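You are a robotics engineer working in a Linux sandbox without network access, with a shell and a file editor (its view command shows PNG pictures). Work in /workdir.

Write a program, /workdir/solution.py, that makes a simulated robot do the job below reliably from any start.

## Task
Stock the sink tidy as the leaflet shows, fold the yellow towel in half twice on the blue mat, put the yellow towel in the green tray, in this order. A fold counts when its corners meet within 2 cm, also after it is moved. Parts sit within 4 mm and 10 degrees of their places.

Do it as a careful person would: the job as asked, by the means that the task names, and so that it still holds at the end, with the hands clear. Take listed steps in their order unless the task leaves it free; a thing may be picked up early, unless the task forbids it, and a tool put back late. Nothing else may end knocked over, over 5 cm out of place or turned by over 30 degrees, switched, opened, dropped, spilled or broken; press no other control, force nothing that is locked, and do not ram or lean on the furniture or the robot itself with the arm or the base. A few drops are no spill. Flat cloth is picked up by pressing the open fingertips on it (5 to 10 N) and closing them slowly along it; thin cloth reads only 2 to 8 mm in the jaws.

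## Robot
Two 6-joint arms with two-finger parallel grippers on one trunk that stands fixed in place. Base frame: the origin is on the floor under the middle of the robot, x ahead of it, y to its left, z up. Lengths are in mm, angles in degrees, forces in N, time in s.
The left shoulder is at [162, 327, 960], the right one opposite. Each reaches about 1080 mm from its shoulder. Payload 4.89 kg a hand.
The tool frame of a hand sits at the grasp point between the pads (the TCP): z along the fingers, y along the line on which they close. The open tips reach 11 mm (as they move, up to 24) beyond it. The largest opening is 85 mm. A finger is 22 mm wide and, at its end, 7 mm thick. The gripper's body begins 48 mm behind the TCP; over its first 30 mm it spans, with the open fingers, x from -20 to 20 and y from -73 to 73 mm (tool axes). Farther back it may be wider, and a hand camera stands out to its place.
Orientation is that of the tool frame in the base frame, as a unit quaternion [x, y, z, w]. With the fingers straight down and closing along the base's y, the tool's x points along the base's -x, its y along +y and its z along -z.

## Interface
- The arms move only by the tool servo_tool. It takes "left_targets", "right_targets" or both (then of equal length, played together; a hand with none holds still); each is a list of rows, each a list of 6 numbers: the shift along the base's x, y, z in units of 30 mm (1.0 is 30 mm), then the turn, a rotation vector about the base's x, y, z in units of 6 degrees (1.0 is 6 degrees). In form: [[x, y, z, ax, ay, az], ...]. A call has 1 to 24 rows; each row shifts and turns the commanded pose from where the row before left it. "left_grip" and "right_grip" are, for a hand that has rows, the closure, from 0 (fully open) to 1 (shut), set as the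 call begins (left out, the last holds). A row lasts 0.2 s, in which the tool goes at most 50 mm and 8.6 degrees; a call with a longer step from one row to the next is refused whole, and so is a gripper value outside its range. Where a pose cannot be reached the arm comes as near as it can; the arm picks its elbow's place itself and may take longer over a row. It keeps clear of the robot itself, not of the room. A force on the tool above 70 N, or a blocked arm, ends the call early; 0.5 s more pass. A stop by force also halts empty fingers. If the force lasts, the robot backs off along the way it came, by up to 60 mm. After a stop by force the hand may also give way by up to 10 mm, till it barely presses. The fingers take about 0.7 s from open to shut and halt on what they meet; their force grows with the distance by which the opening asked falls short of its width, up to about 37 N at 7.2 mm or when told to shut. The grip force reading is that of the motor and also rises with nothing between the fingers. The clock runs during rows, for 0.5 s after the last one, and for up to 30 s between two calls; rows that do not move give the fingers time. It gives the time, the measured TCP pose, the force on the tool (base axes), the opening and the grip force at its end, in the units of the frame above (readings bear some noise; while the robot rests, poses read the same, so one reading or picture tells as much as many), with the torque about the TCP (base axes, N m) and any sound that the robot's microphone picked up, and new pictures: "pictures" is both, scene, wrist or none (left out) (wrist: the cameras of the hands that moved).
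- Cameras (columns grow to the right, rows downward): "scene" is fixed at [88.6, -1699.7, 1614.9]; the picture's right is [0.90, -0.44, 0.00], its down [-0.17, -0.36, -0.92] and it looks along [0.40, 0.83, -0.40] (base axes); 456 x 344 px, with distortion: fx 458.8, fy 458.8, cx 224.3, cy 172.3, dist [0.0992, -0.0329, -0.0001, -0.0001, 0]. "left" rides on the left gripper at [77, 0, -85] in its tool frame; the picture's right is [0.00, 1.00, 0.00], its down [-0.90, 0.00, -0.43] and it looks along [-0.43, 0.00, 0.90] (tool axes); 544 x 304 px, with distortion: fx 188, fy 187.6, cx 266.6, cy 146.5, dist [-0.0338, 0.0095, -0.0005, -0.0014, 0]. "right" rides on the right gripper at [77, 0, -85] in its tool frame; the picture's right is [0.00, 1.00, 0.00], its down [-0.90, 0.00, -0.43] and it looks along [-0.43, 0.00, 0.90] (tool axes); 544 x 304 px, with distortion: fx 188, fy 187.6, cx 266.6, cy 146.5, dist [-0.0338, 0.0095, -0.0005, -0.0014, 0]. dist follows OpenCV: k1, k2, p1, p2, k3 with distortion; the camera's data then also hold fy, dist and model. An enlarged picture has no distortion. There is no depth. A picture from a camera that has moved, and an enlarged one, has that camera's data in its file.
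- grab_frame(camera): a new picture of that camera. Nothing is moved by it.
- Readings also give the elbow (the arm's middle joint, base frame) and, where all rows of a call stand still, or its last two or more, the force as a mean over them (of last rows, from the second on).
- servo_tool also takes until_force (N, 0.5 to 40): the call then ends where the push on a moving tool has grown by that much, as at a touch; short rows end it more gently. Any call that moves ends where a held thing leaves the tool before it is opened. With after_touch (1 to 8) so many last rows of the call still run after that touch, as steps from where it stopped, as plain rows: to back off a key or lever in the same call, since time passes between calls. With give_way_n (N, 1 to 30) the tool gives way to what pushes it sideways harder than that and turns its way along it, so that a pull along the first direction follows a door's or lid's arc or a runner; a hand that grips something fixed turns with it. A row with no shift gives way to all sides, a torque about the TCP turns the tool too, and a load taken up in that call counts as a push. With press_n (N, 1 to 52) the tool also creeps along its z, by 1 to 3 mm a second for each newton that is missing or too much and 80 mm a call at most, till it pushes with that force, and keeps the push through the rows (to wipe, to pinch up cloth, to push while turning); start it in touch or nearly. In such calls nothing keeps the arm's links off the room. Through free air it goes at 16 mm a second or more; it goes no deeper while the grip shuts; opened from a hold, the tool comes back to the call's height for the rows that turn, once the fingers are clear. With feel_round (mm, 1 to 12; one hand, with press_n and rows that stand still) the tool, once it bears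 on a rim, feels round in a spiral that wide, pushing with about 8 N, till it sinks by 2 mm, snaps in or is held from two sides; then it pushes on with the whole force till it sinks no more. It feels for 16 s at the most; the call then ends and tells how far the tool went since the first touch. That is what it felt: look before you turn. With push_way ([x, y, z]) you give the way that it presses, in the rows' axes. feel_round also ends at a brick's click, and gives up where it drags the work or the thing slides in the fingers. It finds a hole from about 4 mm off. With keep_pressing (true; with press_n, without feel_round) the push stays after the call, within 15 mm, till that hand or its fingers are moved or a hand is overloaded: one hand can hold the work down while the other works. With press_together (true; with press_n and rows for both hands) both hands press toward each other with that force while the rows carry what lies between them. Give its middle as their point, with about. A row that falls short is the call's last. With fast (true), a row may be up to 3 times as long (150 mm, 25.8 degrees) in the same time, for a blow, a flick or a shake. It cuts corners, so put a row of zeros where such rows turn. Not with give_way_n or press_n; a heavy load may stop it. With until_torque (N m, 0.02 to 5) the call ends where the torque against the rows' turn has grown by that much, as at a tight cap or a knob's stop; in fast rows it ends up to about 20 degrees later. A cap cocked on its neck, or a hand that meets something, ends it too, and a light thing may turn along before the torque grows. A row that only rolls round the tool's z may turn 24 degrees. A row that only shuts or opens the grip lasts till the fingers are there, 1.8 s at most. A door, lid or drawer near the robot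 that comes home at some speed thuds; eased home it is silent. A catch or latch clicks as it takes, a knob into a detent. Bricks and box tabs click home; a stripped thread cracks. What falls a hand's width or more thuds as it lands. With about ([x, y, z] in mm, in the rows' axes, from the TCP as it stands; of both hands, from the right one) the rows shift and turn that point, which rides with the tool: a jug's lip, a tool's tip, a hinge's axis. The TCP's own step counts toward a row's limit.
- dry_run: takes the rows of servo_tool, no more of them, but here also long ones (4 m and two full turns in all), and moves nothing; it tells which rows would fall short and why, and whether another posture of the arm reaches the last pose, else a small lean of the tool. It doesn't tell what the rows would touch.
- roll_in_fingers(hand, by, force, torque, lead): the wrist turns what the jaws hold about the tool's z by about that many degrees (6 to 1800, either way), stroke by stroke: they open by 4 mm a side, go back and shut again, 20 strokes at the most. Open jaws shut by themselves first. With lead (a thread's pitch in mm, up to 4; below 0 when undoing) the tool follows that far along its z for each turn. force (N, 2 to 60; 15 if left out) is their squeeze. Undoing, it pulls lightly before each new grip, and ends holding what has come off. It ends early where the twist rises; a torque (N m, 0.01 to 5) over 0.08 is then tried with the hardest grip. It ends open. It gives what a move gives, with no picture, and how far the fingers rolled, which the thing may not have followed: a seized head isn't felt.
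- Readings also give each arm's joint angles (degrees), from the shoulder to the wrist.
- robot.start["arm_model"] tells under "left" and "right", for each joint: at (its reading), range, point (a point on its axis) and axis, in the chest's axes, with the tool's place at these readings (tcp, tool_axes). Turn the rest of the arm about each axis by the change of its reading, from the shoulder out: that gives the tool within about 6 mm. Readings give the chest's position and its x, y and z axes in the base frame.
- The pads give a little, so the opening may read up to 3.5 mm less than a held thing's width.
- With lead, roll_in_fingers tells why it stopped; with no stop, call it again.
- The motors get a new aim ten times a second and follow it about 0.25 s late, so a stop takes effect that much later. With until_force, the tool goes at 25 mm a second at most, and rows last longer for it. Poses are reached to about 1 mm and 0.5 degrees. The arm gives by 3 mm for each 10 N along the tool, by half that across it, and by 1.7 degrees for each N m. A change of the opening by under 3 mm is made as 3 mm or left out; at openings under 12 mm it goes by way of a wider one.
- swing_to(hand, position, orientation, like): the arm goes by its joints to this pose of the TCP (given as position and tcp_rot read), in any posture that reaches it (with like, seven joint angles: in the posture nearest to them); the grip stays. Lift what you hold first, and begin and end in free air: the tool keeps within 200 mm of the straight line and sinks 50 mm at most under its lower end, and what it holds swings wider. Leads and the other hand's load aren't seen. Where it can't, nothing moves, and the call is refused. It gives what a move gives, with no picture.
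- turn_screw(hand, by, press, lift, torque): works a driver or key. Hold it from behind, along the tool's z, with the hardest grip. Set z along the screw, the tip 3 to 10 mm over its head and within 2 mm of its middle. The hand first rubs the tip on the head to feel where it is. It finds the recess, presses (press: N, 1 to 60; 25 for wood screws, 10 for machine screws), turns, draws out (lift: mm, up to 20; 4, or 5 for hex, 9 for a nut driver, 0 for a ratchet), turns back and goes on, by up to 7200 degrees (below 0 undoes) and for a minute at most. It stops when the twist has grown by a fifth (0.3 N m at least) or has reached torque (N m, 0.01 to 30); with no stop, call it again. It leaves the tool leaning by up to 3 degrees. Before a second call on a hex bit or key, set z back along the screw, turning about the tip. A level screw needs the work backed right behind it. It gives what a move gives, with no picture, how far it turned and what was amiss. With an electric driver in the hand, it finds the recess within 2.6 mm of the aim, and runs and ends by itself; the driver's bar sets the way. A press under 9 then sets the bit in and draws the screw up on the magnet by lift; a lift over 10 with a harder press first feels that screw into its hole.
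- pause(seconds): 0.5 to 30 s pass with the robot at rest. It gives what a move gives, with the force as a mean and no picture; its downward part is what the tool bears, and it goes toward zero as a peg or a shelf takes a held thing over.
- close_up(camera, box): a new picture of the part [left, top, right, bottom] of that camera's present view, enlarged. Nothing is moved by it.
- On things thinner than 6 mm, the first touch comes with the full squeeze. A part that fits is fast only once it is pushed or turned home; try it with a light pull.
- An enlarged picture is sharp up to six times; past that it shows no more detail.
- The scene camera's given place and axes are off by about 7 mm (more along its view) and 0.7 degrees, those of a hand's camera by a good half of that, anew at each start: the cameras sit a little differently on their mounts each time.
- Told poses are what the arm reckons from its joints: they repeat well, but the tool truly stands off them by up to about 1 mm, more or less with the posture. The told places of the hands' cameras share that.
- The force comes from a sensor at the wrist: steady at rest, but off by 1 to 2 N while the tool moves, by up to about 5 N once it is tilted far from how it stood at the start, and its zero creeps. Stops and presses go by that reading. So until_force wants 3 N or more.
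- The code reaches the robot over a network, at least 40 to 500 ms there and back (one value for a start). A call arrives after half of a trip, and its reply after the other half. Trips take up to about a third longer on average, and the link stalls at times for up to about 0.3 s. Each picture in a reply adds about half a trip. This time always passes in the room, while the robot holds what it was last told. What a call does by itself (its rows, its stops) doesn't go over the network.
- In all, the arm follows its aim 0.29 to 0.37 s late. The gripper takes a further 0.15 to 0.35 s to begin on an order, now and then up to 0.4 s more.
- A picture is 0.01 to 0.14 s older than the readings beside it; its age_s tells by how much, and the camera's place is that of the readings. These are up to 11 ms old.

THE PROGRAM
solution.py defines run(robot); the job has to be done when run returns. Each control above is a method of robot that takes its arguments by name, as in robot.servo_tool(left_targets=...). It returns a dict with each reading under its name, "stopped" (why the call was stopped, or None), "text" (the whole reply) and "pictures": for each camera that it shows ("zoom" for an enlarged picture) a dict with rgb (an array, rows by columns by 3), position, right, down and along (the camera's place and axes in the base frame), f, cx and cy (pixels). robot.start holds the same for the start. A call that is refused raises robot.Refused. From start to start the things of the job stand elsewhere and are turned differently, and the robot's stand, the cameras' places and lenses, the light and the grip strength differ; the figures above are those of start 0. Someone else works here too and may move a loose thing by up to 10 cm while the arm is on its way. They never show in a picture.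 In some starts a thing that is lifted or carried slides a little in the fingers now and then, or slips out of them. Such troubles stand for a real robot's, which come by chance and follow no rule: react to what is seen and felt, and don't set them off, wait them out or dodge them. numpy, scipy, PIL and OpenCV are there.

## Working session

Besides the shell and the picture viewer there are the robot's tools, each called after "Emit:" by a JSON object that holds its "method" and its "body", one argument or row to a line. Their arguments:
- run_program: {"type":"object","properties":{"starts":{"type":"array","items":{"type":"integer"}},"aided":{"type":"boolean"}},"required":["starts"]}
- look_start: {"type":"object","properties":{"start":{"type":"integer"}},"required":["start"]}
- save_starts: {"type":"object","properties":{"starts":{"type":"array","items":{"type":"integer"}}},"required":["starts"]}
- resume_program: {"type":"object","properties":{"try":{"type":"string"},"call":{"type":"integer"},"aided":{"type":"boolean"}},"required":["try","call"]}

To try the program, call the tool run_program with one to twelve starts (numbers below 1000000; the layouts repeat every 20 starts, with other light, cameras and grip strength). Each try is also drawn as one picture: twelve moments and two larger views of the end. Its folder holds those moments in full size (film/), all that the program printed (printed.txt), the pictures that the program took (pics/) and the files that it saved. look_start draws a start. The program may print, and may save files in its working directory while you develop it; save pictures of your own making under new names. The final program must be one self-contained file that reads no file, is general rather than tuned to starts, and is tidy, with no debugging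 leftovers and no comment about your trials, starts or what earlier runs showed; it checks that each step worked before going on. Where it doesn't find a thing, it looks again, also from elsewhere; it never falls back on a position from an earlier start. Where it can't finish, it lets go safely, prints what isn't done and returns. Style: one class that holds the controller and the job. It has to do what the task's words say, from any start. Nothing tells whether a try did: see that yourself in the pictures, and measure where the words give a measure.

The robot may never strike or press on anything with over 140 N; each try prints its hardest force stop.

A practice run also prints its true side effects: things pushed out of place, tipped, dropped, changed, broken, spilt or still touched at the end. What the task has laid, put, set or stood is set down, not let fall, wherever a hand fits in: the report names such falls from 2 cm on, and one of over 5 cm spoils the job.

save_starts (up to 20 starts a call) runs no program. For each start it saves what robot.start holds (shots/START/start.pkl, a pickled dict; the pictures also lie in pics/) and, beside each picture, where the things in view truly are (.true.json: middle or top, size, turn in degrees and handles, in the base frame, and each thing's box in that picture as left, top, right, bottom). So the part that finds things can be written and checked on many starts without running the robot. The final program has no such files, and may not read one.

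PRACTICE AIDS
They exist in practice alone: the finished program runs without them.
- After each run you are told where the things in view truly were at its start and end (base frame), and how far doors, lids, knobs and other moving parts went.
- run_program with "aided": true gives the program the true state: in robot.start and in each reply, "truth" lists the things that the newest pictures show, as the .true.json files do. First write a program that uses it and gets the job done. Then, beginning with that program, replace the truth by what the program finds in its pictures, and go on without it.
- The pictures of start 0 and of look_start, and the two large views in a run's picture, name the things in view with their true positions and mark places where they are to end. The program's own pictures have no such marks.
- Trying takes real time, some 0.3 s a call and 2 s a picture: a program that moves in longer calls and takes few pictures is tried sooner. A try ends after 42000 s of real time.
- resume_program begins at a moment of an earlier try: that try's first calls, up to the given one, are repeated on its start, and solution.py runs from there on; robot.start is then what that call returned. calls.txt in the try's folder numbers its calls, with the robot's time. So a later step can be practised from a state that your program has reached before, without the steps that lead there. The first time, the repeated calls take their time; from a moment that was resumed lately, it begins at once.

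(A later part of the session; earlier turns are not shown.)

```bash
cd /workdir; cat src/job.py src/motion.py; cat build.py; cat tmp/sol_full.py
```

```text
from tidy import *
from cloth import *


class Job:
    """Stocks the sink tidy, folds the towel twice and lays it into the green tray."""

    def __init__(self, robot):
        self.robot, self.state = robot, dict(robot.start)
        self.mounts = {hand: (np.zeros(4), -1) for hand in HANDS}
        self.gains, self.blocks, self.parts, self.homes = {}, {}, {}, {}
        self.origin = self.back = self.aside = self.lane = self.tidy = self.stripes = None

    def give_up(self):
        """Sets down whatever the hands hold, and takes them clear."""
        hands = [hand for hand in HANDS if self.holds([hand]) and self.state[hand + "_grasp_force"] > 3]
        if hands:
            self.move({hand: [np.r_[self.where(hand)[:2], TABLE + 25, self.where(hand)[3:]]] for hand in hands}, step=12, until_force=6)
            self.let_go(hands, min(85, max(self.state[hand + "_finger_gap"] for hand in hands) + 25))
        for hand in HANDS:
            self.park(hand)

    def work(self):
        steps = [("finding the things", self.survey), ("stocking the sink tidy", self.stock_tidy),
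                 ("folding the towel", self.fold_towel), ("putting the towel into the green tray", self.put_in_tray)]
        try:
            while steps:
                steps[0][1]()
                del steps[0]
        except (Trouble, self.robot.Refused) as trouble:
            print(f"Not done: {', '.join(name for name, _ in steps)} ({trouble}).")
        try:
            self.give_up()
        except (Trouble, self.robot.Refused) as trouble:
            print(f"The hands could not be taken clear ({trouble}).")
import numpy as np
from scipy.spatial.transform import Rotation as Rot

HANDS = ("left", "right")
SIDE = {"left": 1, "right": -1}
OTHER = {"left": "right", "right": "left"}
TABLE = 740.0
TIP = 24.0
DOWN = Rot.from_quat([0, 1, 0, 0])
STILL = [[0.0] * 6]
UP = np.array([0.0, 0.0, 1.0])


class Trouble(Exception):
    """A step did not go as planned."""


class Motion:
    # A pose is [x, y, z, yaw, lean x, lean y]: the place of the shut fingertips, the turn of the hand about
    # the vertical, and the angles by which the fingers point away from straight down.

    @staticmethod
    def heading(angle):
        return np.array([np.cos(np.radians(angle)), np.sin(np.radians(angle))])

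    @staticmethod
    def bearing(v):
        return float(np.degrees(np.arctan2(v[1], v[0])))

    @staticmethod
    def near_turn(angle, near, period=360):
        return near + (angle - near + period / 2) % period - period / 2

    @staticmethod
    def unit(v):
        return np.asarray(v, float) / np.linalg.norm(v)

    @staticmethod
    def left_of(way):
        return np.array([-way[1], way[0]])

    @staticmethod
    def pose(xy, z, yaw=0.0, lean=(0.0, 0.0)):
        return np.array([xy[0], xy[1], z, yaw, lean[0], lean[1]], float)

    @staticmethod
    def rotation(q):
        q = np.asarray(q)
        zero = np.zeros_like(q[..., 3])
        lean = Rot.from_rotvec(np.stack([q[..., 5], -q[..., 4], zero], -1), degrees=True)
        return lean * Rot.from_rotvec(np.stack([zero, zero, q[..., 3]], -1), degrees=True) * DOWN

    def posed(self, point, rot, rough):
        """The pose with this place and rotation, and a yaw near `rough`."""
        z = rot.apply(UP)
        lean = z[:2] / max(1e-9, np.hypot(*z[:2])) * np.degrees(np.arccos(np.clip(-z[2], -1, 1)))
        yaw = (self.rotation([0, 0, 0, 0, *lean]) * DOWN.inv()).inv() * rot * DOWN.inv()
        return np.r_[point, self.near_turn(yaw.as_rotvec(degrees=True)[2], rough), lean]

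    def tipped(self, q, lean):
        """A pose tipped over by a further lean."""
        return self.posed(q[:3], self.rotation([0, 0, 0, 0, *lean]) * DOWN.inv() * self.rotation(q), q[3])

    def tool(self, hand):
        return Rot.from_quat(self.state[hand + "_tcp_rot"]), np.array(self.state[hand + "_position"])

    def where(self, hand):
        (rot, tcp), joints = self.tool(hand), self.state[hand + "_joint angles"]
        return self.posed(tcp + TIP * rot.apply(UP), rot, (joints[6] - joints[0]) * SIDE[hand])

    def arm(self, hand, poses, gap):
        """Balls (centres, radii) that cover the arm at each pose, and how far it is from full stretch."""
        poses = np.atleast_2d(poses)
        axes = self.rotation(poses).as_matrix()
        z, side = axes[:, :, 2], SIDE[hand]
        tcp = poses[:, :3] - TIP * z
        base = np.array([60.0, 420.0 * side, 960.0])
        wrist = tcp - 242 * z
        reach = np.maximum(np.hypot(*(wrist - base)[:, :2].T), 140)
        turn = np.arctan2(*(wrist - base)[:, 1::-1].T) + side * np.arcsin(134 / reach)
        ahead = np.c_[np.cos(turn), np.sin(turn), 0 * turn]
        across = np.cross(UP, ahead)
        inward = -side * across
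        link = np.cross(z, across)
        link /= np.linalg.norm(link, axis=1)[:, None]
        joint = wrist - 100 * link - 134 * inward
        span = np.linalg.norm(joint - base, axis=1)
        along = (joint - base) / span[:, None]
        short = np.clip(span, 60, 816)
        part = (425 ** 2 - 392 ** 2 + short ** 2) / (2 * short)
        elbow = base + along * part[:, None] + np.cross(along, across) * np.sqrt(np.maximum(425 ** 2 - part ** 2, 0))[:, None]
        half = gap / 2
        body = [(0, s * y, back, r) for s in (1, -1) for y, back, r in
                ((half + 5, 5, 12), (half + 9, -20, 14), (half * 0.55 + 28, -52, 21), (32, -80, 21))]
        body += [(0, 0, -85, 34), (0, 0, -120, 40), (0, 0, -160, 42), (0, 0, -200, 42), (0, 0, -242, 44),
                 (0, 0, -265, 42), (77, 0, -95, 27), (50, 0, -115, 22)]
        body = np.array(body, float)
        balls = [tcp[:, None] + np.einsum("nij,kj->nki", axes, body[:, :3])]
        radii = list(body[:, 3])
        for start, end, count, radius in ((wrist - 120 * link, wrist - 40 * link, 3, 43),
                                          (joint - 15 * inward, joint + 90 * inward, 3, 43),
                                          (joint, elbow, 9, 44), (elbow, elbow + 140 * inward, 3, 62),
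                                          (elbow + 138 * inward, base + 138 * inward, 7, 56)):
            balls.append(start[:, None] + (end - start)[:, None] * np.linspace(0, 1, count)[:, None])
            radii += [radius] * count
        twist = np.abs(poses[:, 3] - np.degrees(turn))
        return np.concatenate(balls, 1), np.array(radii), np.minimum(817 - span, 3 * (175 - twist))

    def room(self, hand, poses, gap):
        """The least distance, at each pose, of the arm from the room's things, and from the end of its reach."""
        balls, radii, slack = self.arm(hand, poses, gap)
        balls, radii = balls[:, :-10], radii[:-10]
        free = (balls[:, :, 2] - radii - TABLE)[:, [2, 3, *range(6, len(radii))]].min(1)
        return np.minimum(free, (self.distance(balls) - radii).min(1)), slack

    def strain(self, hand, poses, gap):
        """A cost for poses that come near the room's things, or near the end of the arm's reach."""
        free, slack = self.room(hand, poses, gap)
        return 3 * max(0, 15 - slack.min()) + 3 * max(0, 6 - free.min())

    def distance(self, points):
        """How far points are from the things on the table."""
        least = np.full(points.shape[:-1], 999.0)
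        for centre, angle, size, top in self.blocks.values():
            c, s = self.heading(angle)
            d = points[..., :2] - centre
            out = np.stack([np.abs(d @ [c, s]) - size[0] / 2, np.abs(d @ [-s, c]) - size[1] / 2, points[..., 2] - top], -1)
            least = np.minimum(least, np.linalg.norm(np.maximum(out, 0), axis=-1) + np.minimum(out.max(-1), 0))
        return least

    def apart(self, left, right, gap):
        """The least distance between the arms for each pair of poses."""
        a, radii, _ = self.arm("left", left, gap)
        b = self.arm("right", right, gap)[0]
        square = (a * a).sum(-1)[:, :, None] + (b * b).sum(-1)[:, None] - 2 * a @ b.transpose(0, 2, 1)
        return (np.sqrt(np.maximum(square, 0)) - radii[:, None] - radii).min((1, 2))

    def servo(self, **order):
        self.state.update(self.robot.servo_tool(**order))
        return self.state

    def spread(self, ways, step, turn=8.2):
        """The poses, row by row, that lead the hands through their waypoints together."""
        rows = {hand: [self.where(hand)] for hand in ways}
        for goals in zip(*ways.values()):
            count = 1.0
            for hand, goal in zip(ways, goals):
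                fine = np.linspace(rows[hand][-1], goal, 9)
                rots = self.rotation(fine)
                shifts = np.linalg.norm(np.diff(fine[:, :3] - TIP * rots.apply(UP), axis=0), axis=1)
                angles = np.degrees((rots[1:] * rots[:-1].inv()).magnitude())
                count = max(count, 8 * shifts.max() / step, 8 * angles.max() / turn)
            count = int(np.ceil(count))
            for hand, goal in zip(ways, goals):
                rows[hand] += list(np.linspace(rows[hand][-1], goal, count + 1)[1:])
        return {hand: np.array(poses) for hand, poses in rows.items()}

    def move(self, ways, step=46, gap=None, rest=0, **options):
        """Leads each hand through its waypoints. Returns why the move was stopped, or None. It goes on where the
        robot only takes something to have left the fingers: the opening tells that better."""
        plan = self.spread(ways, step)
        while True:
            count = len(plan[next(iter(ways))]) - 1
            size = int(np.ceil((count + rest) / np.ceil((count + rest) / 24)))
            order = {} if gap is None else {hand + "_grip": max(0.0, 1 - gap / 85) for hand in ways}
            for hand, poses in plan.items():
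                rots = self.rotation(poses)
                shifts = np.diff(poses[:, :3] - TIP * rots.apply(UP), axis=0) / 30
                turns = (rots[1:] * rots[:-1].inv()).as_rotvec(degrees=True) / 6
                order[hand + "_targets"] = (np.c_[shifts, turns].tolist() + STILL * rest)[:size]
            stopped = self.servo(**order, **options)["stopped"]
            if stopped and "left the tool" in stopped:
                row = np.argmin(sum(np.linalg.norm(poses[:size + 1] - self.where(hand), axis=1) for hand, poses in plan.items()))
                plan = self.spread({hand: poses[min(row + 1, count):] for hand, poses in plan.items()}, step + 1)
            elif stopped:
                return stopped
            elif size < count:
                plan = {hand: poses[size:] for hand, poses in plan.items()}
            else:
                return "fell short" if max(np.linalg.norm((self.where(hand) - ways[hand][-1])[:3]) for hand in ways) > 15 else None

    def options(self, hand, q, way=None, gap=0.0, flip=False):
        """The best poses, with their costs, that lean a pose (along `way`, if one is given) or turn it by half turns
        till it is in reach and clear."""
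        outward = self.unit(q[:2] - [60, 420 * SIDE[hand]])
        way, tilts = (outward, (0, -12, 12, -24, 24)) if way is None else (way, 0)
        lean, tilt, turn = (a.ravel() for a in np.meshgrid(np.arange(-36.0, 64, 4), tilts, np.arange(-360, 361, 180) if flip else 0))
        poses = q + np.c_[np.zeros((len(lean), 3)), turn, np.outer(lean, way) + np.outer(tilt, self.left_of(way))]
        free, slack = self.room(hand, poses, gap)
        cost = np.abs(lean) + 1.3 * np.abs(tilt) + 4 * np.maximum(0, 13 - slack) + 4 * np.maximum(0, 14 - free)
        cost += flip * (np.abs(poses[:, 3]) + np.abs(poses[:, 3] - self.where(hand)[3])) / 30
        poses[:, :2] -= np.outer(np.clip(6 - slack, 0, 40), outward)
        best = np.argsort(cost)[:24]
        return poses[best], cost[best]

    def fit(self, wishes, gap=0.0, flip=False):
        """For {hand: (pose, way to lean)}: the best poses that also keep the arms apart."""
        (left, first), (right, second) = (self.options(hand, *wishes[hand], gap, flip) if hand in wishes else
                                          (self.where(hand)[None], np.zeros(1)) for hand in HANDS)
        i, j = np.indices((len(left), len(right))).reshape(2, -1)
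        k = np.argmin(first[i] + second[j] + 2 * np.maximum(0, [[10], [22]] - self.apart(left[i], right[j], gap)).sum(0))
        return {hand: q for hand, q in zip(HANDS, (left[i[k]], right[j[k]])) if hand in wishes}

    def follow(self, wishes, **options):
        """Moves through a list of wishes as fit takes them."""
        steps = [self.fit(wish, options.get("gap") or 0.0) for wish in wishes]
        return self.move({hand: [step[hand] for step in steps] for hand in steps[0]}, **options)

    def travel(self, hand, goal, gap, least=0.0):
        """Takes an empty hand to a pose: over the things on the table, clear of the other arm and no lower than `least`."""
        now, other = self.where(hand), self.where(OTHER[hand])
        home = self.unit([60, 420 * SIDE[hand]] - (now + goal)[:2] / 2)
        bow = np.array([0, 0.8, 1, 0.8, 0])
        plans = []
        for rise, wide in sorted(np.ndindex(10, 3), key=sum):
            z = max(least, min(now[2], goal[2])) + 35 * rise
            sloping = np.linspace(max(z, now[2]), max(z, goal[2]), 5)
            for heights in (sloping, sloping + 40 * bow, z):
                over = np.linspace(now, goal, 5) + 90 * wide * np.outer(bow, [*home, 0, 0, 0, 0])
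                over[:, 2] = heights
                over = [q if slack > 8 else self.options(hand, q, None, gap)[0][0] for q, slack in zip(over, self.arm(hand, over, gap)[2])]
                way = np.array([now, *over, goal])
                poses = np.linspace(way[:-1], way[1:], 10, axis=1).reshape(-1, 6)
                free, slack = self.room(hand, poses[10:-10], gap)
                pair = (poses, other[None]) if hand == "left" else (other[None], poses)
                fault = max(0, 12 - free.min()) + max(0, 10 - self.apart(*pair, gap)[1:-1].min()) + max(0, 2 - slack.min())
                plans.append((40 * fault + np.linalg.norm(np.diff(way[:, :3], axis=0), axis=1).sum(), way))
            if min(cost for cost, _ in plans) < np.abs(goal - now)[:3].sum() + 70 * (rise + wide):
                break
        way = min(plans, key=lambda plan: plan[0])[1]
        bends = np.abs(np.diff(way, 2, axis=0)).max(1) > 1e-6
        way = [q for q, before, bend in zip(way[1:], way, [*bends, True]) if bend and np.abs(q - before).max() > 1]
        self.must(self.move({hand: way or [goal]}, gap=gap, rest=1))

    @staticmethod
    def must(stopped):
        if stopped and "left the tool" not in stopped:
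            raise Trouble("a move ended early: " + stopped)

    def azimuth(self, hand, point):
        """The yaw at which the wrist is in the middle of its range."""
        return self.bearing(point[:2] - [60, 420 * SIDE[hand]]) + 8 * SIDE[hand]

    def park(self, hand):
        """Takes an empty hand out of the way; first the other one, if that has come over to its side."""
        rests = {arm: self.pose((430, 470 * SIDE[arm]), 1090) for arm in HANDS}
        if np.linalg.norm((self.where(hand) - rests[hand])[:3]) > 30:
            for arm in (OTHER[hand], hand) if self.where(OTHER[hand])[1] * SIDE[hand] > 100 else (hand,):
                self.travel(arm, rests[arm], self.state[arm + "_finger_gap"])

    def jaws(self, hands, gap, rows=1):
        order = {hand + "_targets": STILL * rows for hand in hands}
        self.servo(**order, **{hand + "_grip": max(0.0, 1 - gap / 85) for hand in hands})
"""merges src/*.py into one self-contained file: python3 build.py OUT"""
import re,sys
head,body=[],[]
for name in ('job','motion','sight','tidy','cloth'):
    s=open(f'/workdir/src/{name}.py').read()
    s=re.sub(r'class Trouble\(Exception\):\n.*?\n\n\n','',s,flags=re.S)
    s=re.sub(r'^(import|from) .*\n','',s,flags=re.M)
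    s=re.sub(r'^.*  # dev\n','',s,flags=re.M)
    top,rest=re.split(r'^class \w+:\n',s,flags=re.M)
    head.append(top.strip('\n'))
    title={'motion':'Moving the arms','sight':'Seeing','tidy':'The sink tidy','cloth':'The towel'}.get(name)
    body.append((f'    # ---- {title}\n\n' if title else '')+rest.strip('\n'))
out='import itertools\n\nimport cv2\nimport numpy as np\nfrom scipy.spatial.transform import Rotation as Rot\n\n'
out+='\n\n'.join(h for h in head if h)+'\n\n\nclass Job:\n'+'\n\n'.join(body)+'\n\n\ndef run(robot):\n    Job(robot).work()\n'
open(sys.argv[1],'w').write(out.replace('Trouble','RuntimeError'))
import sys; sys.path.insert(0,'/workdir')
from dev6 import *
class Job(CLog,Motion,Sight,Tidy,Cloth): pass
def run(robot):
    j=Job(); j.setup(robot)
    j.survey()
    try: j.stock_tidy()
    except Exception as e:
        j.say('FAIL',repr(e)[:80],traceback.format_exc()[-900:]); print('FAIL',repr(e)[:90]); j.park('left')
    try:
        j.fold_towel()
        j.put_in_tray()
    except Exception as e:
        j.say('FAIL',repr(e)[:80],traceback.format_exc()[-900:]); print('FAIL',repr(e)[:90])
    j.peek('end')
```

```bash
cd /workdir; sed -n 248,452p src/cloth.py
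```

```text
    def glide(self, poses, way, path, **options):
        """Moves the hands together through places (ahead along `way`, up) counted from these poses."""
        self.must(self.follow([{hand: (q + [*way * ahead, up, 0, 0, 0], None) for hand, q in poses.items()} for ahead, up in path], **options))
        if not self.holds(poses):
            raise Trouble("the towel slipped out of the fingers")

    def corner_grip(self, hand, corner, final):
        """The grip on a flat corner after which the edge in the jaws' line points to the mat's front once the
        hand's yaw is `final`."""
        second, arm = (corner[2] + corner[3]) / 2 + 45, corner[:2] - [60, 420 * SIDE[hand]]
        skew = np.clip(self.near_turn(self.bearing(arm) + 90 - second, 0, 180), -15, 15) * np.clip(np.linalg.norm(arm) / 50 - 18, 0, 1)
        inward = self.heading(second + skew)
        yaw = self.near_turn(final + second + skew - self.bearing(-self.back), self.azimuth(hand, corner))
        return {hand: (corner[:2] + (14 + skew / 3) * self.heading(corner[2]) - (5 + abs(skew) / 5) * inward, inward, yaw)}

    def take_first(self, hand, corner, final, also={}):
        """Pinches a flat corner of the lying towel."""
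        def grip(corner):
            return self.corner_grip(hand, corner, final)

        def best(middle, half, picture):
            return next((place for score, place in self.find_corners(picture, middle, half)
                         if score > 0.7 and abs(grip(place)[hand][2] - self.azimuth(hand, place)) < 170), None)

        for _ in range(5):
            self.hover(grip(corner), HEM)
            seen = best(corner[:2], 70, self.look_down(hand, corner[:2], 75))
            if seen is None:
                self.follow([{hand: (self.where(hand) + [0, 0, 130, 0, 0, 0], None)}], rest=1)
                corner = best(corner[:2], 190, self.look_down(hand, corner[:2], 190))
                if corner is None:
                    break
            elif self.pinch(grip(seen), HEM):
                return
            else:
                self.let_go([hand], 40)
        raise Trouble("no corner of the towel could be taken")

    def straddle(self, hand, tip, other):
        """Sets the open jaws round a narrow tip of the towel, leaning clear of the other hand's pose. Returns the
        yaw that turns the tip's root towards the other hand in the hang, or None."""
        yaw = self.near_turn(tip[1], self.azimuth(hand, tip[0]), 180)
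        self.travel(hand, self.options(hand, self.pose(tip[0], TABLE + 80, yaw))[0][0], 38)
        tip = self.find_tip(hand, tip[0], -self.heading(tip[1]), 30, 30)
        if tip is None:
            return None
        yaw, way = self.near_turn(tip[1], yaw, 180), self.heading(tip[1])
        pitches = np.arange(-40, 41, 4.0)
        point = tip[0] + 8 * way
        poses = np.array([self.pose(point, TABLE + 1.5 + 11 * abs(np.sin(np.radians(pitch))), yaw, pitch * way) for pitch in pitches])
        apart = self.apart(*((poses, other[None]) if hand == "left" else (other[None], poses)), 38)
        goal = poses[np.argmin(np.abs(pitches) + 4 * np.maximum(0, [[22], [10], [10]] - np.array([apart, *self.room(hand, poses, 38)])).sum(0))]
        self.must(self.move({hand: [goal + [0, 0, 60, 0, 0, 0]]}, gap=38))
        self.must(self.move({hand: [goal + [0, 0, 15, 0, 0, 0], goal]}, step=16))
        return yaw + self.near_turn(self.bearing(self.back) - tip[1], 0) - 45

    def stretch(self, hand, shift):
        """Parts the hands till the edge between them is taut. Returns how far apart they are."""
        self.move({hand: [self.where(hand) + [*shift, 0, 0, 0, 0]]}, step=4.4, until_force=3.5)
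        return np.linalg.norm((self.where("left") - self.where("right"))[:2]) * self.holds(HANDS)

    def lay_forward(self, poses, sag={}):
        """Lowers the hanging towel from these poses and trails it towards the robot, so that its other end lies
        flat. Piles up the rest. Some hands may sag."""
        sagging = {hand: q - [0, 0, sag.get(hand, 0), 0, 0, 0] for hand, q in poses.items()}
        depth = self.depth(sum(poses.values()) / 2)
        self.glide(sagging, -self.back, [(0, 417)], step=30, rest=1)
        self.glide(sagging, -self.back, [(0, 400), (24, 381), (90, 346), (245, 240)], step=30)
        self.glide(poses, -self.back, [(depth - 55, 150), (depth - 72, 24)], step=36)
        self.let_go(HANDS, way=-self.back)

    def spread_out(self):
        """Hangs the towel from two corners and lays it down towards the robot."""
        far = "left" if self.back[1] > 0.5 else "right"
        near = OTHER[far]
        final = self.near_turn(self.bearing(self.aside), 85 - 20 * SIDE[far], 180)
        middle, sag = self.spot(200), 45
        self.find_brink(near)
        self.look_over(near, middle, 300)
        corners = self.find_corners(self.look_down(near, middle, 280), middle, 290)
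        if not corners:
            raise Trouble("no corner of the towel was seen")
        best = corners[0][1]
        tips = [tip for tip in self.tips_of(self.find_outlines(near, middle, 280, True)[0], 30)
                if np.linalg.norm(tip[0] - best[:2]) > 100 and tip[2] > 40 and self.distance(np.r_[tip[0], 0]) > 40]
        other = self.options(far, self.pose(best, TABLE, self.corner_grip(far, best, final)[far][2]))[0][0]
        second = self.straddle(near, tips[0], other) if tips else None
        if second is None:
            raise Trouble("no second tip")
        self.take_first(far, best, final)
        self.jaws([near], 0)

        def abreast(depth, span, height):
            return {far: self.over(depth, -span / 2, height, final), near: self.over(depth, span / 2, height, second)}

        lifted = {hand: self.where(hand) + [0, 0, 70, 0, 0, 0] for hand in HANDS}
        turning = {hand: (q + abreast(220, 210, 270)[hand][0]) / 2 for hand, q in lifted.items()}
        apart = turning[far][:2] - turning[near][:2]
        for hand, sign in ((far, 1), (near, -1)):
            turning[hand][:2] += sign * (200 * self.unit(apart) - apart) / 2
        self.follow([*({hand: (q, None) for hand, q in poses.items()} for poses in (lifted, turning)), abreast(220, 210, 270),
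                     abreast(DEPTH, 225, 420)], step=36, rest=1)
        span = self.stretch(near, 78 * self.aside)
        if not 246 < span < 300:
            raise Trouble("not the short edge")
        self.lay_forward({hand: q for hand, (q, _) in abreast(DEPTH, np.sqrt((span - 6) ** 2 - sag ** 2), 0).items()}, {near: sag})

    @staticmethod
    def square_corner(rim, way, side):
        """Where those edges of an outline meet that face `way` and `side`, and how far it strays from a square
        corner there."""
        if not len(rim):
            return np.zeros(2), np.inf
        axes = np.array([way, side])
        rim = rim @ axes.T
        tip = rim[np.argmax(rim.sum(1))]
        runs = [rim[(np.abs(tip[1 - k] - rim[:, 1 - k] - 33) < 19) & (rim[:, k] > tip[k] - 28), k] for k in (0, 1)]
        if min(map(len, runs)) < 12:
            return np.linalg.solve(axes, tip), np.inf
        corner = np.array([np.median(run) for run in runs])
        return np.linalg.solve(axes, corner), max(np.linalg.norm(corner - tip), *(np.ptp(np.percentile(run, [10, 90])) for run in runs))

    def find_end(self, hand, near, way, side, reach):
        """The towel's corner within reach of a spot, as square_corner gives it, or None."""
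        corner, flaw = self.square_corner(self.find_outlines(hand, near, reach + 60)[0], way, side)
        return (corner, flaw) if flaw < np.inf and np.linalg.norm(corner - near) < reach + 5 else None

    def sight_ends(self, ends, way, reach=40):
        """Has each hand's camera find its end {hand: point} of an edge that faces `way`, as find_end does."""
        middle, _, out = self.facing(ends, way)
        return {hand: self.find_end(hand, point, out, self.unit(point - middle), reach) for hand, point in ends.items()}

    def facing(self, ends, way):
        """The middle of an edge, its length, and the way that it faces."""
        across = self.left_of(self.unit(ends["left"] - ends["right"]))
        return sum(ends.values()) / 2, np.linalg.norm(ends["left"] - ends["right"]), across * np.sign(across @ way)

    def find_quad(self, hand, middle, slant=0.0):
        """Sights the lying towel from above. Returns its outline, its corners, keyed by (1 for the back or -1,
        1 for the left or -1), and their flaws."""
        self.look_over(hand, middle, 260)
        rim = self.find_outlines(hand, middle, 240)[0]
        if len(rim) < 200:
            raise Trouble("the towel is not where it was")
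        back = self.heading(self.near_turn(cv2.minAreaRect(rim.astype(np.float32))[2], self.bearing(self.back) + slant, 90))
        seen = {(i, j): self.square_corner(rim, i * back, j * self.left_of(back)) for i in (1, -1) for j in (1, -1)}
        return rim, *({key: corner[k] for key, corner in seen.items()} for k in (0, 1))

    def check_fold(self, corners, width):
        """Makes sure, by the folded towel's outline and by the white lines of its top layer, that the layers end together."""
        corner, left, back = corners[-1, -1], corners[1, 1] - corners[1, -1], corners[1, -1] - corners[-1, -1]
        margins = self.margin(corner, corner + 0.6 * left, self.unit(back)), self.margin(corner, corner + back, self.unit(left))
        if max(*np.abs(margins), abs(np.linalg.norm(left) - width) - 5, abs(np.linalg.norm(back) - HALF - 10) - 8) > 21:
            raise Trouble("the corners of the folded towel do not meet")

    def by_hand(self, left, right):
        """The ends of an edge, the left one first, given to the hands."""
        return dict(zip(HANDS, (left, right) if self.aside @ [-1, 1] > 0 else (right, left)))

    def edge(self, depth, slant=0.0):
        """The ends of a short edge across the lane."""
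        half = WIDTH / 2 * self.heading(self.bearing(self.aside) + slant)
        return self.by_hand(self.spot(depth) + half, self.spot(depth) - half)

    def take_edge(self, ends, way, width=0):
        """Pinches the towel's edge that faces `way` near its ends. Returns a function that gives the hands' poses on
        the mat at another, opposite edge, so wide, and the way that this one faces."""
        def grips(yaws):
            middle, _, out = self.facing(ends, way)
            spots = {hand: point + 5 * out + np.outer(np.arange(18, 50, 4), self.unit(middle - point)) for hand, point in ends.items()}
            return {hand: (row[np.argmax(np.minimum(self.distance(np.c_[row - 24 * out, np.full(8, TABLE + 20)]), 24))], -out,
                           self.near_turn(self.bearing(out) + 90, yaws[hand], 180)) for hand, row in spots.items()}

        def place(target):
            goal, _, faces = self.facing(target, -out)
            turn = self.near_turn(self.bearing(-faces) - self.bearing(out), 0)
            sides = {hand: (q[:2] - middle) @ self.left_of(out) for hand, q in now.items()}
            return {hand: self.pose(goal + self.left_of(-faces) * (sides[hand] + np.sign(sides[hand]) * slack / 2), TABLE, q[3] + turn,
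                                    self.heading(q[3] + turn) * (q[4:] @ self.heading(q[3]))) for hand, q in now.items()}, faces

        for _ in range(3):
            yaws = self.hover(grips(dict.fromkeys(HANDS, 0)), HEM, flip=True)
            ends = {hand: end[0] if end else ends[hand] for hand, end in self.sight_ends(ends, way).items()}
            if self.pinch(grips(yaws), HEM):
                (middle, length, out), now = self.facing(ends, way), {hand: self.where(hand) for hand in HANDS}
                slack = np.clip(width - length, 1, 10)
                self.glide({hand: np.r_[q[:2], TABLE, q[3:]] for hand, q in now.items()}, -out, [(5, 50)], step=24)
                return place
            self.let_go(HANDS, way=way)
        raise Trouble("the towel's edge was not gripped at both ends")

    def release(self, poses, way, height=13):
        """Lets go of a held edge, and strokes its curl out along `way` as far as these poses, over any rim."""
        def clear(hand, q):
            balls, radii, _ = self.arm(hand, q + np.outer(np.arange(0, 40, 2), [0, 0, 1, 0, 0, 0]), 28)
            return q + [0, 0, 2 * np.argmax((self.distance(balls[:, [0, 4]]) - radii[0]).min(1) > -2), 0, 0, 0], None

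        self.jaws(poses, 28)
        self.must(self.follow([{hand: clear(hand, q + [*way * ahead, up, 0, 0, 0]) for hand, q in poses.items()}
                               for ahead, up in ((-20, height), (-4, height), (6, 50), (6, 90))], step=15, gap=28))

    def land(self, poses, way, inset):
        """Brings the held edge down on the one that faces `way`, and lets go."""
        self.glide(poses, way, [(-inset - 8, 27), (-inset, 13)], step=16, rest=1)
        self.release(poses, way)
```

```bash
cd /workdir; cat src/tidy.py; cat dev6.py
```

```text
from sight import *

SURE = 0.7


class Tidy:
    def socket(self, name):
        return np.r_[self.tidy[:2] + PARTS[name][5] * self.heading(self.tidy[2]), self.tidy[2]]

    def note_part(self, name, place, foot=FOOT):
        ratio, profile = PARTS[name][1:3]
        wide = 2 * max(r for _, r in profile)
        self.parts[name] = place
        if name not in self.homes or abs((place - self.tidy)[:2] @ self.heading(self.tidy[2] + 90)) > 55:
            self.homes[name] = place
        self.blocks[name] = (place[:2], place[2], (wide * (ratio or 0.9), wide * (1 if ratio else 0.9)), foot + profile[-1][0])

    def note_tidy(self, place):
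        self.tidy = place
        self.blocks["tidy"] = (place[:2], place[2], (282, 64), FOOT + 22)
        self.blocks["tall socket"] = (self.socket("bottle")[:2], place[2], (50, 50), FOOT + 37)

    def overview(self, hand, names, fallen=None):
        """Finds the tidy and these parts. Returns the place of the one that may have fallen, if it lies."""
        middle, angle = self.blocks["brown tray"][:2]
        yaw = self.near_turn(angle, self.bearing(self.back), 180)
        for shift, height in ((0, 280), (-50, 350), (50, 350)):
            self.view(hand, middle + shift * self.heading(yaw), height, yaw)
            self.calibrate(hand)
            picture = self.look(hand, self.ring(FOOT, 230) + [*middle, 0])
            tidy = self.find_tidy(picture, np.r_[middle, yaw])
            if tidy is None:
                continue
            self.note_tidy(tidy)
            near = np.r_[middle, tidy[2]]
            fits = {name: self.find_upright(picture, name, near, 250) for name in names}
            merit, lying = self.find_lying(picture, fallen, near, 250) if fallen else (0, None)
            if merit > SURE and merit > fits[fallen][0] + 0.1:
                del fits[fallen]
            if all(merit > SURE for merit, _ in fits.values()):
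                for name, (_, place) in fits.items():
                    self.note_part(name, place)
                return None if fallen in fits else lying
        raise Trouble("the tidy or one of its parts was not found")

    def grip_pose(self, name, place, turn, pitch, foot=FOOT):
        yaw = place[2] + turn
        q = self.pose(place, foot + PARTS[name][3] + 10 + 5 * np.sin(np.radians(pitch)), yaw, pitch * self.heading(yaw))
        q[:3] += 10 * self.rotation(q).apply(UP)
        return q

    def plan_grip(self, name, hands):
        """The hand, its turn against the part and its pitch that best reach both the part and its socket."""
        ratio, width = PARTS[name][1], PARTS[name][4]
        self.blocks.pop(name, None)
        place, socket = self.parts[name], self.socket(name)
        place[2] = socket[2] + ((place[2] - socket[2] + 90) % 180 - 90 if ratio else 0)
        plans = []
        for hand in hands:
            for turn in range(-360, 361, 180 if ratio else 30):
                for pitch in range(0, 37, 6):
                    poses = np.array([self.grip_pose(name, spot, turn, pitch, FOOT + rise)
                                      for spot, rises in ((place, (0, 75)), (socket, (7, 75))) for rise in rises])
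                    cost = pitch + self.strain(hand, poses, width + 14) + abs(poses[0, 3] - self.where(hand)[3]) / 12
                    plans.append((cost + 12 * (turn % 180 > 0), hand, turn, pitch))
        self.note_part(name, place)
        return min(plans)

    def see_socket(self, name, picture):
        """Sights the tidy anew, from close above a socket."""
        socket = self.socket(name)
        points, ways = self.tidy_outline()
        points = points - [PARTS[name][5], 0, 0]
        seen = self.sample(picture["clear"], self.project(picture, self.placed(points, socket)))[0] > 0.5
        place, contrast = self.snap(picture, (points[seen], ways[seen]), self.placed, socket, (4, 4, 0.4))
        if contrast < 0.17 or np.linalg.norm((place - socket)[:2]) > 6.5:
            raise Trouble("the tidy is no longer where it was")
        self.note_tidy(np.r_[place[:2] - PARTS[name][5] * self.heading(place[2]), place[2]])

    def close_look(self, hand, place):
        return self.look(hand, np.vstack([self.ring(z, 65) + [*place[:2], 0] for z in (FOOT, FOOT + 60)]))

    def take(self, name, hand):
        """Grips a part. Returns the turn and the pitch of the hand."""
        profile, height, width = PARTS[name][2:5]
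        opening = width + 18
        for _ in range(4):
            _, _, turn, pitch = self.plan_grip(name, [hand])
            aim = self.parts[name]
            self.travel(hand, self.grip_pose(name, aim, turn, pitch, FOOT + profile[-1][0] - height + 14), opening)
            merit, place = self.find_upright(self.close_look(hand, aim), name, aim, 12)
            if merit < SURE:
                raise Trouble(f"the {name} is no longer where it was")
            self.note_part(name, place)
            if np.linalg.norm((place - aim)[:2]) < 6:
                break
        else:
            raise Trouble(f"the {name} could not be sighted")
        del self.blocks[name]
        self.grip(name, hand, self.grip_pose(name, place, turn, pitch))
        return turn, pitch

    def grip(self, name, hand, goal):
        """Lowers the open fingers beside a part, as far as they go, and shuts them on it."""
        width = PARTS[name][4]
        self.move({hand: [np.r_[goal[:2], self.where(hand)[2] - 8, goal[3:]]]}, gap=width + 18)
        if self.move({hand: [goal]}, step=5, until_force=8):
            self.move({hand: [self.where(hand) + [0, 0, 3, 0, 0, 0]]})
            if self.where(hand)[2] > goal[2] + 24:
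                raise Trouble(f"the fingers do not get beside the {name}")
        self.jaws([hand], width - (12 if name == "block" else 7), rows=7)
        if self.state[hand + "_finger_gap"] > width + 4 or self.state[hand + "_grasp_force"] < 3:
            raise Trouble(f"the {name} was not gripped")

    def carry(self, name, hand, turn, pitch, start, end):
        """Carries a gripped part low over the other things, from one place to above another."""
        footprint = self.lines(self.ring(0, max(r for _, r in PARTS[name][2]), PARTS[name][1]), pitch=8)[0]
        under = self.placed(footprint, np.linspace(start, end, 20))
        high = FOOT + PARTS[name][6] + 9
        while self.distance(under + high * UP).min() < 7:
            high += 4
        self.must(self.move({hand: [self.grip_pose(name, spot, turn, pitch, high) for spot in (start, end)]}, step=11, rest=1))

    def lower(self, hand, goal):
        """Lowers a gripped part till it stands. Returns how far above its goal that is."""
        if not self.move({hand: [goal + [0, 0, 22, 0, 0, 0]]}, step=8, until_force=5):
            self.move({hand: [goal - [0, 0, 2, 0, 0, 0]]}, step=3, until_force=4)
        return self.where(hand)[2] - goal[2]

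    def insert(self, name, hand, goal):
        """Lowers a part into its socket. Where it lands on the rim, it is lifted and tried a little to each side."""
        rim, lead = PARTS[name][6:]
        axes, lift = np.array([self.heading(goal[3]), self.heading(goal[3] + 90)]), 0
        rings = ((0, 0, 1), (1.7, 0, 6), (2.9, 30, 6), (3.4, 0, 6))
        for shift in (radius * self.heading(first + 60 * k) for radius, first, count in rings for k in range(count)):
            aim, now = goal + [*np.add(shift, (lead, 0)) @ axes, 0, 0, 0, 0], self.where(hand) + [0, 0, lift, 0, 0, 0]
            self.move({hand: [now] * (lift > 0) + [np.r_[aim[:2], now[2], aim[3:]]]})
            if self.lower(hand, aim) < rim - 12:
                return self.note_tidy(self.tidy + [*shift @ axes, 0])
            lift = 6
        raise Trouble(f"the {name} does not go into its socket")

    def leave(self, name, hand):
        profile, height, width = PARTS[name][2:5]
        self.jaws([hand], width + 10)
        self.move({hand: [self.where(hand) + [0, 0, profile[-1][0] - height + 16, 0, 0, 0]]}, step=25, rest=1)

    def put_back(self, name, hand, turn, pitch):
        """Stands the gripped part where it stood before."""
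        self.carry(name, hand, turn, pitch, self.socket(name), self.homes[name])
        self.lower(hand, self.grip_pose(name, self.homes[name], turn, pitch, TABLE))
        self.leave(name, hand)

    def put(self, name, hand, turn, pitch):
        """Sets the gripped part into its socket, or back where it stood if that fails."""
        held = self.state[hand + "_finger_gap"]
        self.carry(name, hand, turn, pitch, self.parts[name], self.socket(name))
        if self.state[hand + "_finger_gap"] < held - 3 or self.state[hand + "_grasp_force"] < 2:
            raise Trouble(f"the {name} slipped out of the fingers")
        try:
            picture = self.close_look(hand, self.socket(name))
            foot = FOOT + self.where(hand)[2] - self.grip_pose(name, self.tidy, turn, pitch)[2]
            body = np.vstack([self.ring(foot + z, r + 2, PARTS[name][1]) for z, r in PARTS[name][2]])
            self.hide(picture, self.placed(body, self.socket(name))[0])
            self.see_socket(name, picture)
            self.insert(name, hand, self.grip_pose(name, self.socket(name), turn, pitch, SEAT))
        except Trouble:
            self.put_back(name, hand, turn, pitch)
            raise
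        self.leave(name, hand)
        if not self.seated(name, hand):
            self.grip(name, hand, self.grip_pose(name, self.socket(name), turn, pitch, SEAT + 3))
            self.put_back(name, hand, turn, pitch)
            raise Trouble(f"the {name} sat askew")

    def seated(self, name, hand):
        picture = self.close_look(hand, self.socket(name))
        merit, place = self.find_upright(picture, name, self.socket(name), 12, SEAT)
        return merit > SURE and np.linalg.norm((place - self.socket(name))[:2]) < 6.8

    def lying_pose(self, name, place, turn, lean):
        """The grip on a lying part, with a lean towards its top and to its left."""
        (thick, _, high), along = self.extent(name), self.heading(place[2])
        point = place[:2] + along * (PARTS[name][3] + 6 - high / 2)
        q = self.pose(point, FOOT + thick / 2, place[2] + turn, np.array(lean) @ [along, self.left_of(along)])
        q[:3] += min(10, thick / 2 - 10) * self.rotation(q).apply(UP)
        return q

    def take_lying(self, name, hand, place, turn, lean):
        """Grips a lying part and lifts it."""
        opening, goal = PARTS[name][4] + 18, self.lying_pose(name, place, turn, lean)
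        self.travel(hand, goal + [0, 0, 75, 0, 0, 0], opening, TABLE + 100)
        merit, seen = self.find_lying(self.close_look(hand, place), name, place, 12)
        seen[2] = self.near_turn(seen[2], place[2], 180 if name == "soap" else 360)
        if merit > SURE and abs(seen[2] - place[2]) < 25:
            goal = self.lying_pose(name, seen, turn, lean)
        self.grip(name, hand, goal)
        self.must(self.move({hand: [goal + [0, 0, 65, 0, 0, 0]]}, step=11))

    def free_spot(self, hand):
        """A bare spot at the mat's front, close to the brown tray."""
        middle = self.blocks["brown tray"][0]
        self.view(hand, middle - 100 * self.back, 300, self.bearing(self.back))
        picture = self.look(hand)
        spots = self.origin + 65 * self.back + np.outer((middle - self.origin) @ self.aside + np.arange(-300, 301, 10), self.aside)
        patch = np.array([(x, y, TABLE) for x in range(-55, 76, 10) for y in range(-60, 61, 10)])
        places = np.c_[spots, np.full(len(spots), self.bearing(self.back))]
        bare = self.sample(self.tint(picture, ["mat"]), self.project(picture, self.placed(patch, places))).mean(1)
        clear = self.distance(self.placed(patch * [1, 1, 0], places)).min(1)
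        return spots[np.argmax(bare + np.minimum(clear, 15) / 60 - np.linalg.norm(spots - middle, axis=1) / 2000)]

    def stand_up(self, name, hand, place):
        """Stands a fallen part up. It is laid on the mat with its top to the front and taken anew, aslant: half a
        roll of the wrist then turns it upright."""
        self.blocks.pop(name, None)
        width, spot, facing = PARTS[name][4], self.free_spot(hand), self.bearing(self.back)
        bench = np.r_[spot, self.near_turn(facing + 180, place[2])]

        def strain(turn, lean):
            poses = [self.lying_pose(name, at, turn, lean) + [0, 0, up, 0, 0, 0] for at in (place, bench) for up in (8, 75)]
            return self.strain(hand, poses, width + 14) + np.hypot(*lean)

        rolls = (0,) if PARTS[name][1] else range(-24, 25, 8)
        turn, lean = min(itertools.product(range(-540, 541, 180), itertools.product(range(-24, 25, 8), rolls)), key=lambda plan: strain(*plan))
        self.take_lying(name, hand, place, turn, lean)
        start, end = self.lying_pose(name, place, turn, lean), self.lying_pose(name, bench, turn, lean) - [0, 0, FOOT - TABLE, 0, 0, 0]
        under = np.linspace(start, end, 20)[:, None, :3] + self.ring(-self.extent(name)[0] / 2, self.extent(name)[2] / 2 + 12)
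        up = next(up for up in range(65, 400, 10) if self.distance(under + up * UP).min() > 5)
        self.must(self.move({hand: [q + [0, 0, up, 0, 0, 0] for q in (start, end)]}, step=16))
        self.lower(hand, end)
        self.jaws([hand], width + 14)
        self.move({hand: [end + [0, 0, 75, 0, 0, 0]]}, step=16)
        self.take_lying(name, hand, bench, facing - bench[2], (-45, 0))
        rolled = self.where(hand) + [0, 0, 25, 0, 0, 0]
        rolled[3] = self.near_turn(rolled[3] + 180, self.azimuth(hand, spot))
        self.must(self.move({hand: [rolled]}))
        goal = np.r_[spot, TABLE + PARTS[name][3] + 2, rolled[3:]]
        self.must(self.move({hand: [np.r_[spot, rolled[2:]]]}, step=11))
        self.lower(hand, goal)
        self.jaws([hand], width + 14)
        self.move({hand: [self.where(hand) + [*-self.back * ahead, up, 0, 0, 0] for ahead, up in ((45, 45), (60, 130))]}, step=16)
        self.note_part(name, np.r_[spot - 6 * self.back, facing], TABLE)

    def stock_tidy(self):
        hand = "left" if self.back[0] > 0.5 or self.back[1] < 0 else "right"
        self.park(OTHER[hand])
        names = list(PARTS)
        self.overview(hand, names)
        for name in PARTS:
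            for attempt in range(6):
                try:
                    lying = self.overview(hand, names, name) if attempt else None
                    if lying is not None:
                        self.stand_up(name, hand, lying)
                    self.put(name, hand, *self.take(name, hand))
                    break
                except Trouble as trouble:
                    print(trouble)
                    self.jaws([hand], PARTS[name][4] + 18)
            else:
                raise Trouble(f"the {name} is not in the tidy")
            self.note_part(name, self.socket(name), SEAT)
            names.remove(name)
        self.park(hand)
"""cloth logging harness: uses truth only for printing"""
from dev5 import *
from cloth import *
from devlib import index
class CLog(Log):
    C=None
    def wf(s,p):
        p=np.atleast_2d(p); d=p[:,:2]-s.spot(0); return np.c_[d@s.back,d@s.aside,p[:,2:3]-741]
    def corners(s):
        t=[t for t in s.truth or [] if t['name']=='yellow towel']
        if t: s.C=np.array(t[0]['own_corners']); s.op=t[0]['lies_open']; return s.C
    def peek(s,tag,p=None,half=230):
        if p is None: im=s.robot.grab_frame(camera='scene')['pictures']['scene']
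        else:
            S=s.robot.start['pictures'].get('scene') or s.robot.grab_frame(camera='scene')['pictures']['scene']; u=s.project(S,np.array(p,float)); r=half*S['f']/np.linalg.norm(np.array(p)-S['position'])
            b=np.clip([u[0]-r,u[1]-r,u[0]+r,u[1]+r],0,[455,343,455,343]); im=s.robot.close_up(camera='scene',box=[int(x) for x in b])['pictures']['zoom']
        s.k+=1; cv2.imwrite(f'{s.k:03d}_{tag}.png',im['rgb'][:,:,::-1]); c=s.corners()
        if c is not None: s.say('PEEK',tag,I(s.wf(c)),s.op)
        return c
    def intool(s,h,c):
        q=s.where(h); return I(s.rotation(q).inv().apply(c-q[:3]))
    def find_corners(s,p,m,half):
        r=super().find_corners(p,m,half); c=s.corners(); o=[]
        for sc,pl in r[:3]:
            if c is None: o.append((round(float(sc),2),)); continue
            d=np.linalg.norm(c[:,:2]-pl[:2],axis=1); i=d.argmin(); o.append((round(float(sc),2),f'c{i}',round(d[i]),int(c[i,2]-741),I(pl[2:]-s.bearing(s.back))))
        s.say('CORN',sys._getframe(1).f_code.co_name,o,'c2',c is not None and I(s.wf(c[2])[0])); return r
    def servo(s,**o):
        r=super().servo(**o)
        if 'press_n' in o:
            L=sys._getframe(2).f_locals
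            s.say('   press',r['t'],[R1([s.where(h)[2]-TABLE,s.where(h)[4:]@L['grips'][h][1],r[h+'_finger_gap'],r[h+'_ft_force'][2],L['imbalance'](h)]) for h in L['grips']] if 'imbalance' in L else '')
        return r
    def pinch(s,grips,stages):
        r=super().pinch(grips,stages); s.say('PINCH',stages,{h[0]:(I(s.wf(s.where(h))[0]),I(s.where(h)[3:]),s.state[h+'_finger_gap']) for h in grips},'t',s.state['t'],'call',s.calls); return r
    def held(s,c,hands): return [(h[0],int(i),s.intool(h,c[i])) for h in hands for i in range(4) if np.linalg.norm(c[i]-s.where(h)[:3])<45]
    def glide(s,poses,way,path,**k):
        super().glide(poses,way,path,**k); who=sys._getframe(1).f_code.co_name
        if who=='lay_forward' and path==[(0,417)] or who=='put_in_tray' and path[0][0]<0:
            c=s.peek(who+('_hang' if path[-1][1]>100 else '_down'),[*s.spot(50),780] if len(poses)>1 else s.where(next(iter(poses)))[:3]-[0,0,60],300 if len(poses)>1 else 200); s.say('HELD',c is not None and s.held(c,poses),'t',s.state['t'],'call',s.calls)
    def find_end(s,hand,near,way,side,reach):
        r=super().find_end(hand,near,way,side,reach); c=s.corners(); f=sys._getframe(1)
        while f.f_code.co_name in('sight_ends','<dictcomp>'): f=f.f_back
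        p=near if r is None else r[0]
        s.say('END',f.f_code.co_name,hand[0],r is not None and (I(s.wf(p)[0]),round(r[1])),c is not None and [(i,I(s.wf(c[i])[0]-[*s.wf(p)[0],0])) for i in range(4) if np.linalg.norm(c[i,:2]-p)<60 and c[i,2]<775]); return r

    def find_tip(s,hand,near,way,reach=40,chord=22):
        r=super().find_tip(hand,near,way,reach,chord); c=s.corners(); who=sys._getframe(1).f_code.co_name; who=sys._getframe(2).f_code.co_name if who=='sight_ends' else who
        p=near if r is None else r[0]
        s.say('TIP',who,hand[0],r is not None and (I(s.wf(p)[0]),round(s.near_turn(r[1]-s.bearing(s.back),0)),round(r[2])),c is not None and [(i,I(s.wf(c[i])[0]-[*s.wf(p)[0],0])) for i in range(4) if np.linalg.norm(c[i,:2]-p)<60 and c[i,2]<785]); return r

    def stretch(s,hand,shift):
        f0=[s.state[h+'_ft_force'] for h in HANDS]; r=super().stretch(hand,shift); f1=[s.state[h+'_ft_force'] for h in HANDS]; c=s.peek('taut',(s.where('left')+s.where('right'))[:3]/2-[0,0,190])
        s.say('TAUT',round(r),R1((np.array(f1)-f0)[:,:2]@s.unit(shift)),c is not None and [(int(i),s.intool(h,c[i])) for h in HANDS for i in [np.linalg.norm(c-s.where(h)[:3],axis=1).argmin()]]); return r

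    def find_outlines(s,hand,middle,reach,whole=False):
        o=super().find_outlines(hand,middle,reach,whole); c=s.corners(); who=sys._getframe(1).f_code.co_name
        if c is not None and who not in('find_tip','find_end','sight_tail','<listcomp>'):
            D=lambda i,j: round(np.linalg.norm(c[i]-c[j]))
            s.say('SHEET',who,I(s.wf(c)),s.op,'d12,d03',D(1,2),D(0,3),'spread',max(D(i,j) for i in range(4) for j in range(4)),'t',s.state['t'],'call',s.calls)
        return o
    def lies_at(s,hand,spot):
        r=super().lies_at(hand,spot); c=s.corners(); s.say('LIES',r,{h[0]:s.state[h+'_finger_gap'] for h in HANDS},c is not None and I(s.wf(c)),'t',s.state['t'],'call',s.calls); return r
    def find_tray(s,hand):
        b=s.blocks['green tray']; super().find_tray(hand); a=s.blocks['green tray']; t=s.T.get('linen tray')
        s.say('TRAY',[(I(x[0]-t['top'][:2]),round((x[1]-t['yaw'])%180-90,1),I(x[2])) for x in (b,a)] if t else (b,a))
    def shot(s,tag,h):
        rot,tcp=s.tool(h); z=Sight.look(s,h,rot.apply([(55,80,60),(55,-80,60),(-10,70,-15),(-10,-70,-15)])+tcp)
        s.k+=1; cv2.imwrite(f'{s.k:03d}_{tag}.png',z['rgb'][::-1,::-1,::-1]); c=s.corners()
        s.say('SHOT',tag,c is not None and I(s.wf(c)),c is not None and s.held(c,[h]),s.state[h+'_finger_gap'],I(s.wf(s.where(h))[0]),'t',s.state['t'],'call',s.calls)
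    def scoop(s,hand,*a):
        try: return super().scoop(hand,*a)
        finally: s.shot('scoop',hand)
    def find_brink(s,p):
        o=s.spot(0); super().find_brink(p); s.say('BRINK',R1(o),R1(s.spot(0)),round(s.bearing(s.back),1),round(float(s.ct),2))
    def find_quad(s,*a):
        r=super().find_quad(*a); s.say('QUAD',sys._getframe(1).f_code.co_name,[I([*s.wf(p)[0],min(r[2][k],99)]) for k,p in r[1].items()]); return r
    def find_lane(s,*c):
        super().find_lane(*c); s.say('LANE',I(s.spot(140)))
    def sight_tail(s,tail,way):
        r=super().sight_tail(tail,way); c=s.corners()
        s.say('TAIL',{h[0]:I(s.wf(p)[0]) for h,p in r[0].items()},round(min(r[1],99),1),'ahead',[round((r[0][h]-tail[h])@way) for h in HANDS],c is not None and I(s.wf(c[:2]))); return r
```

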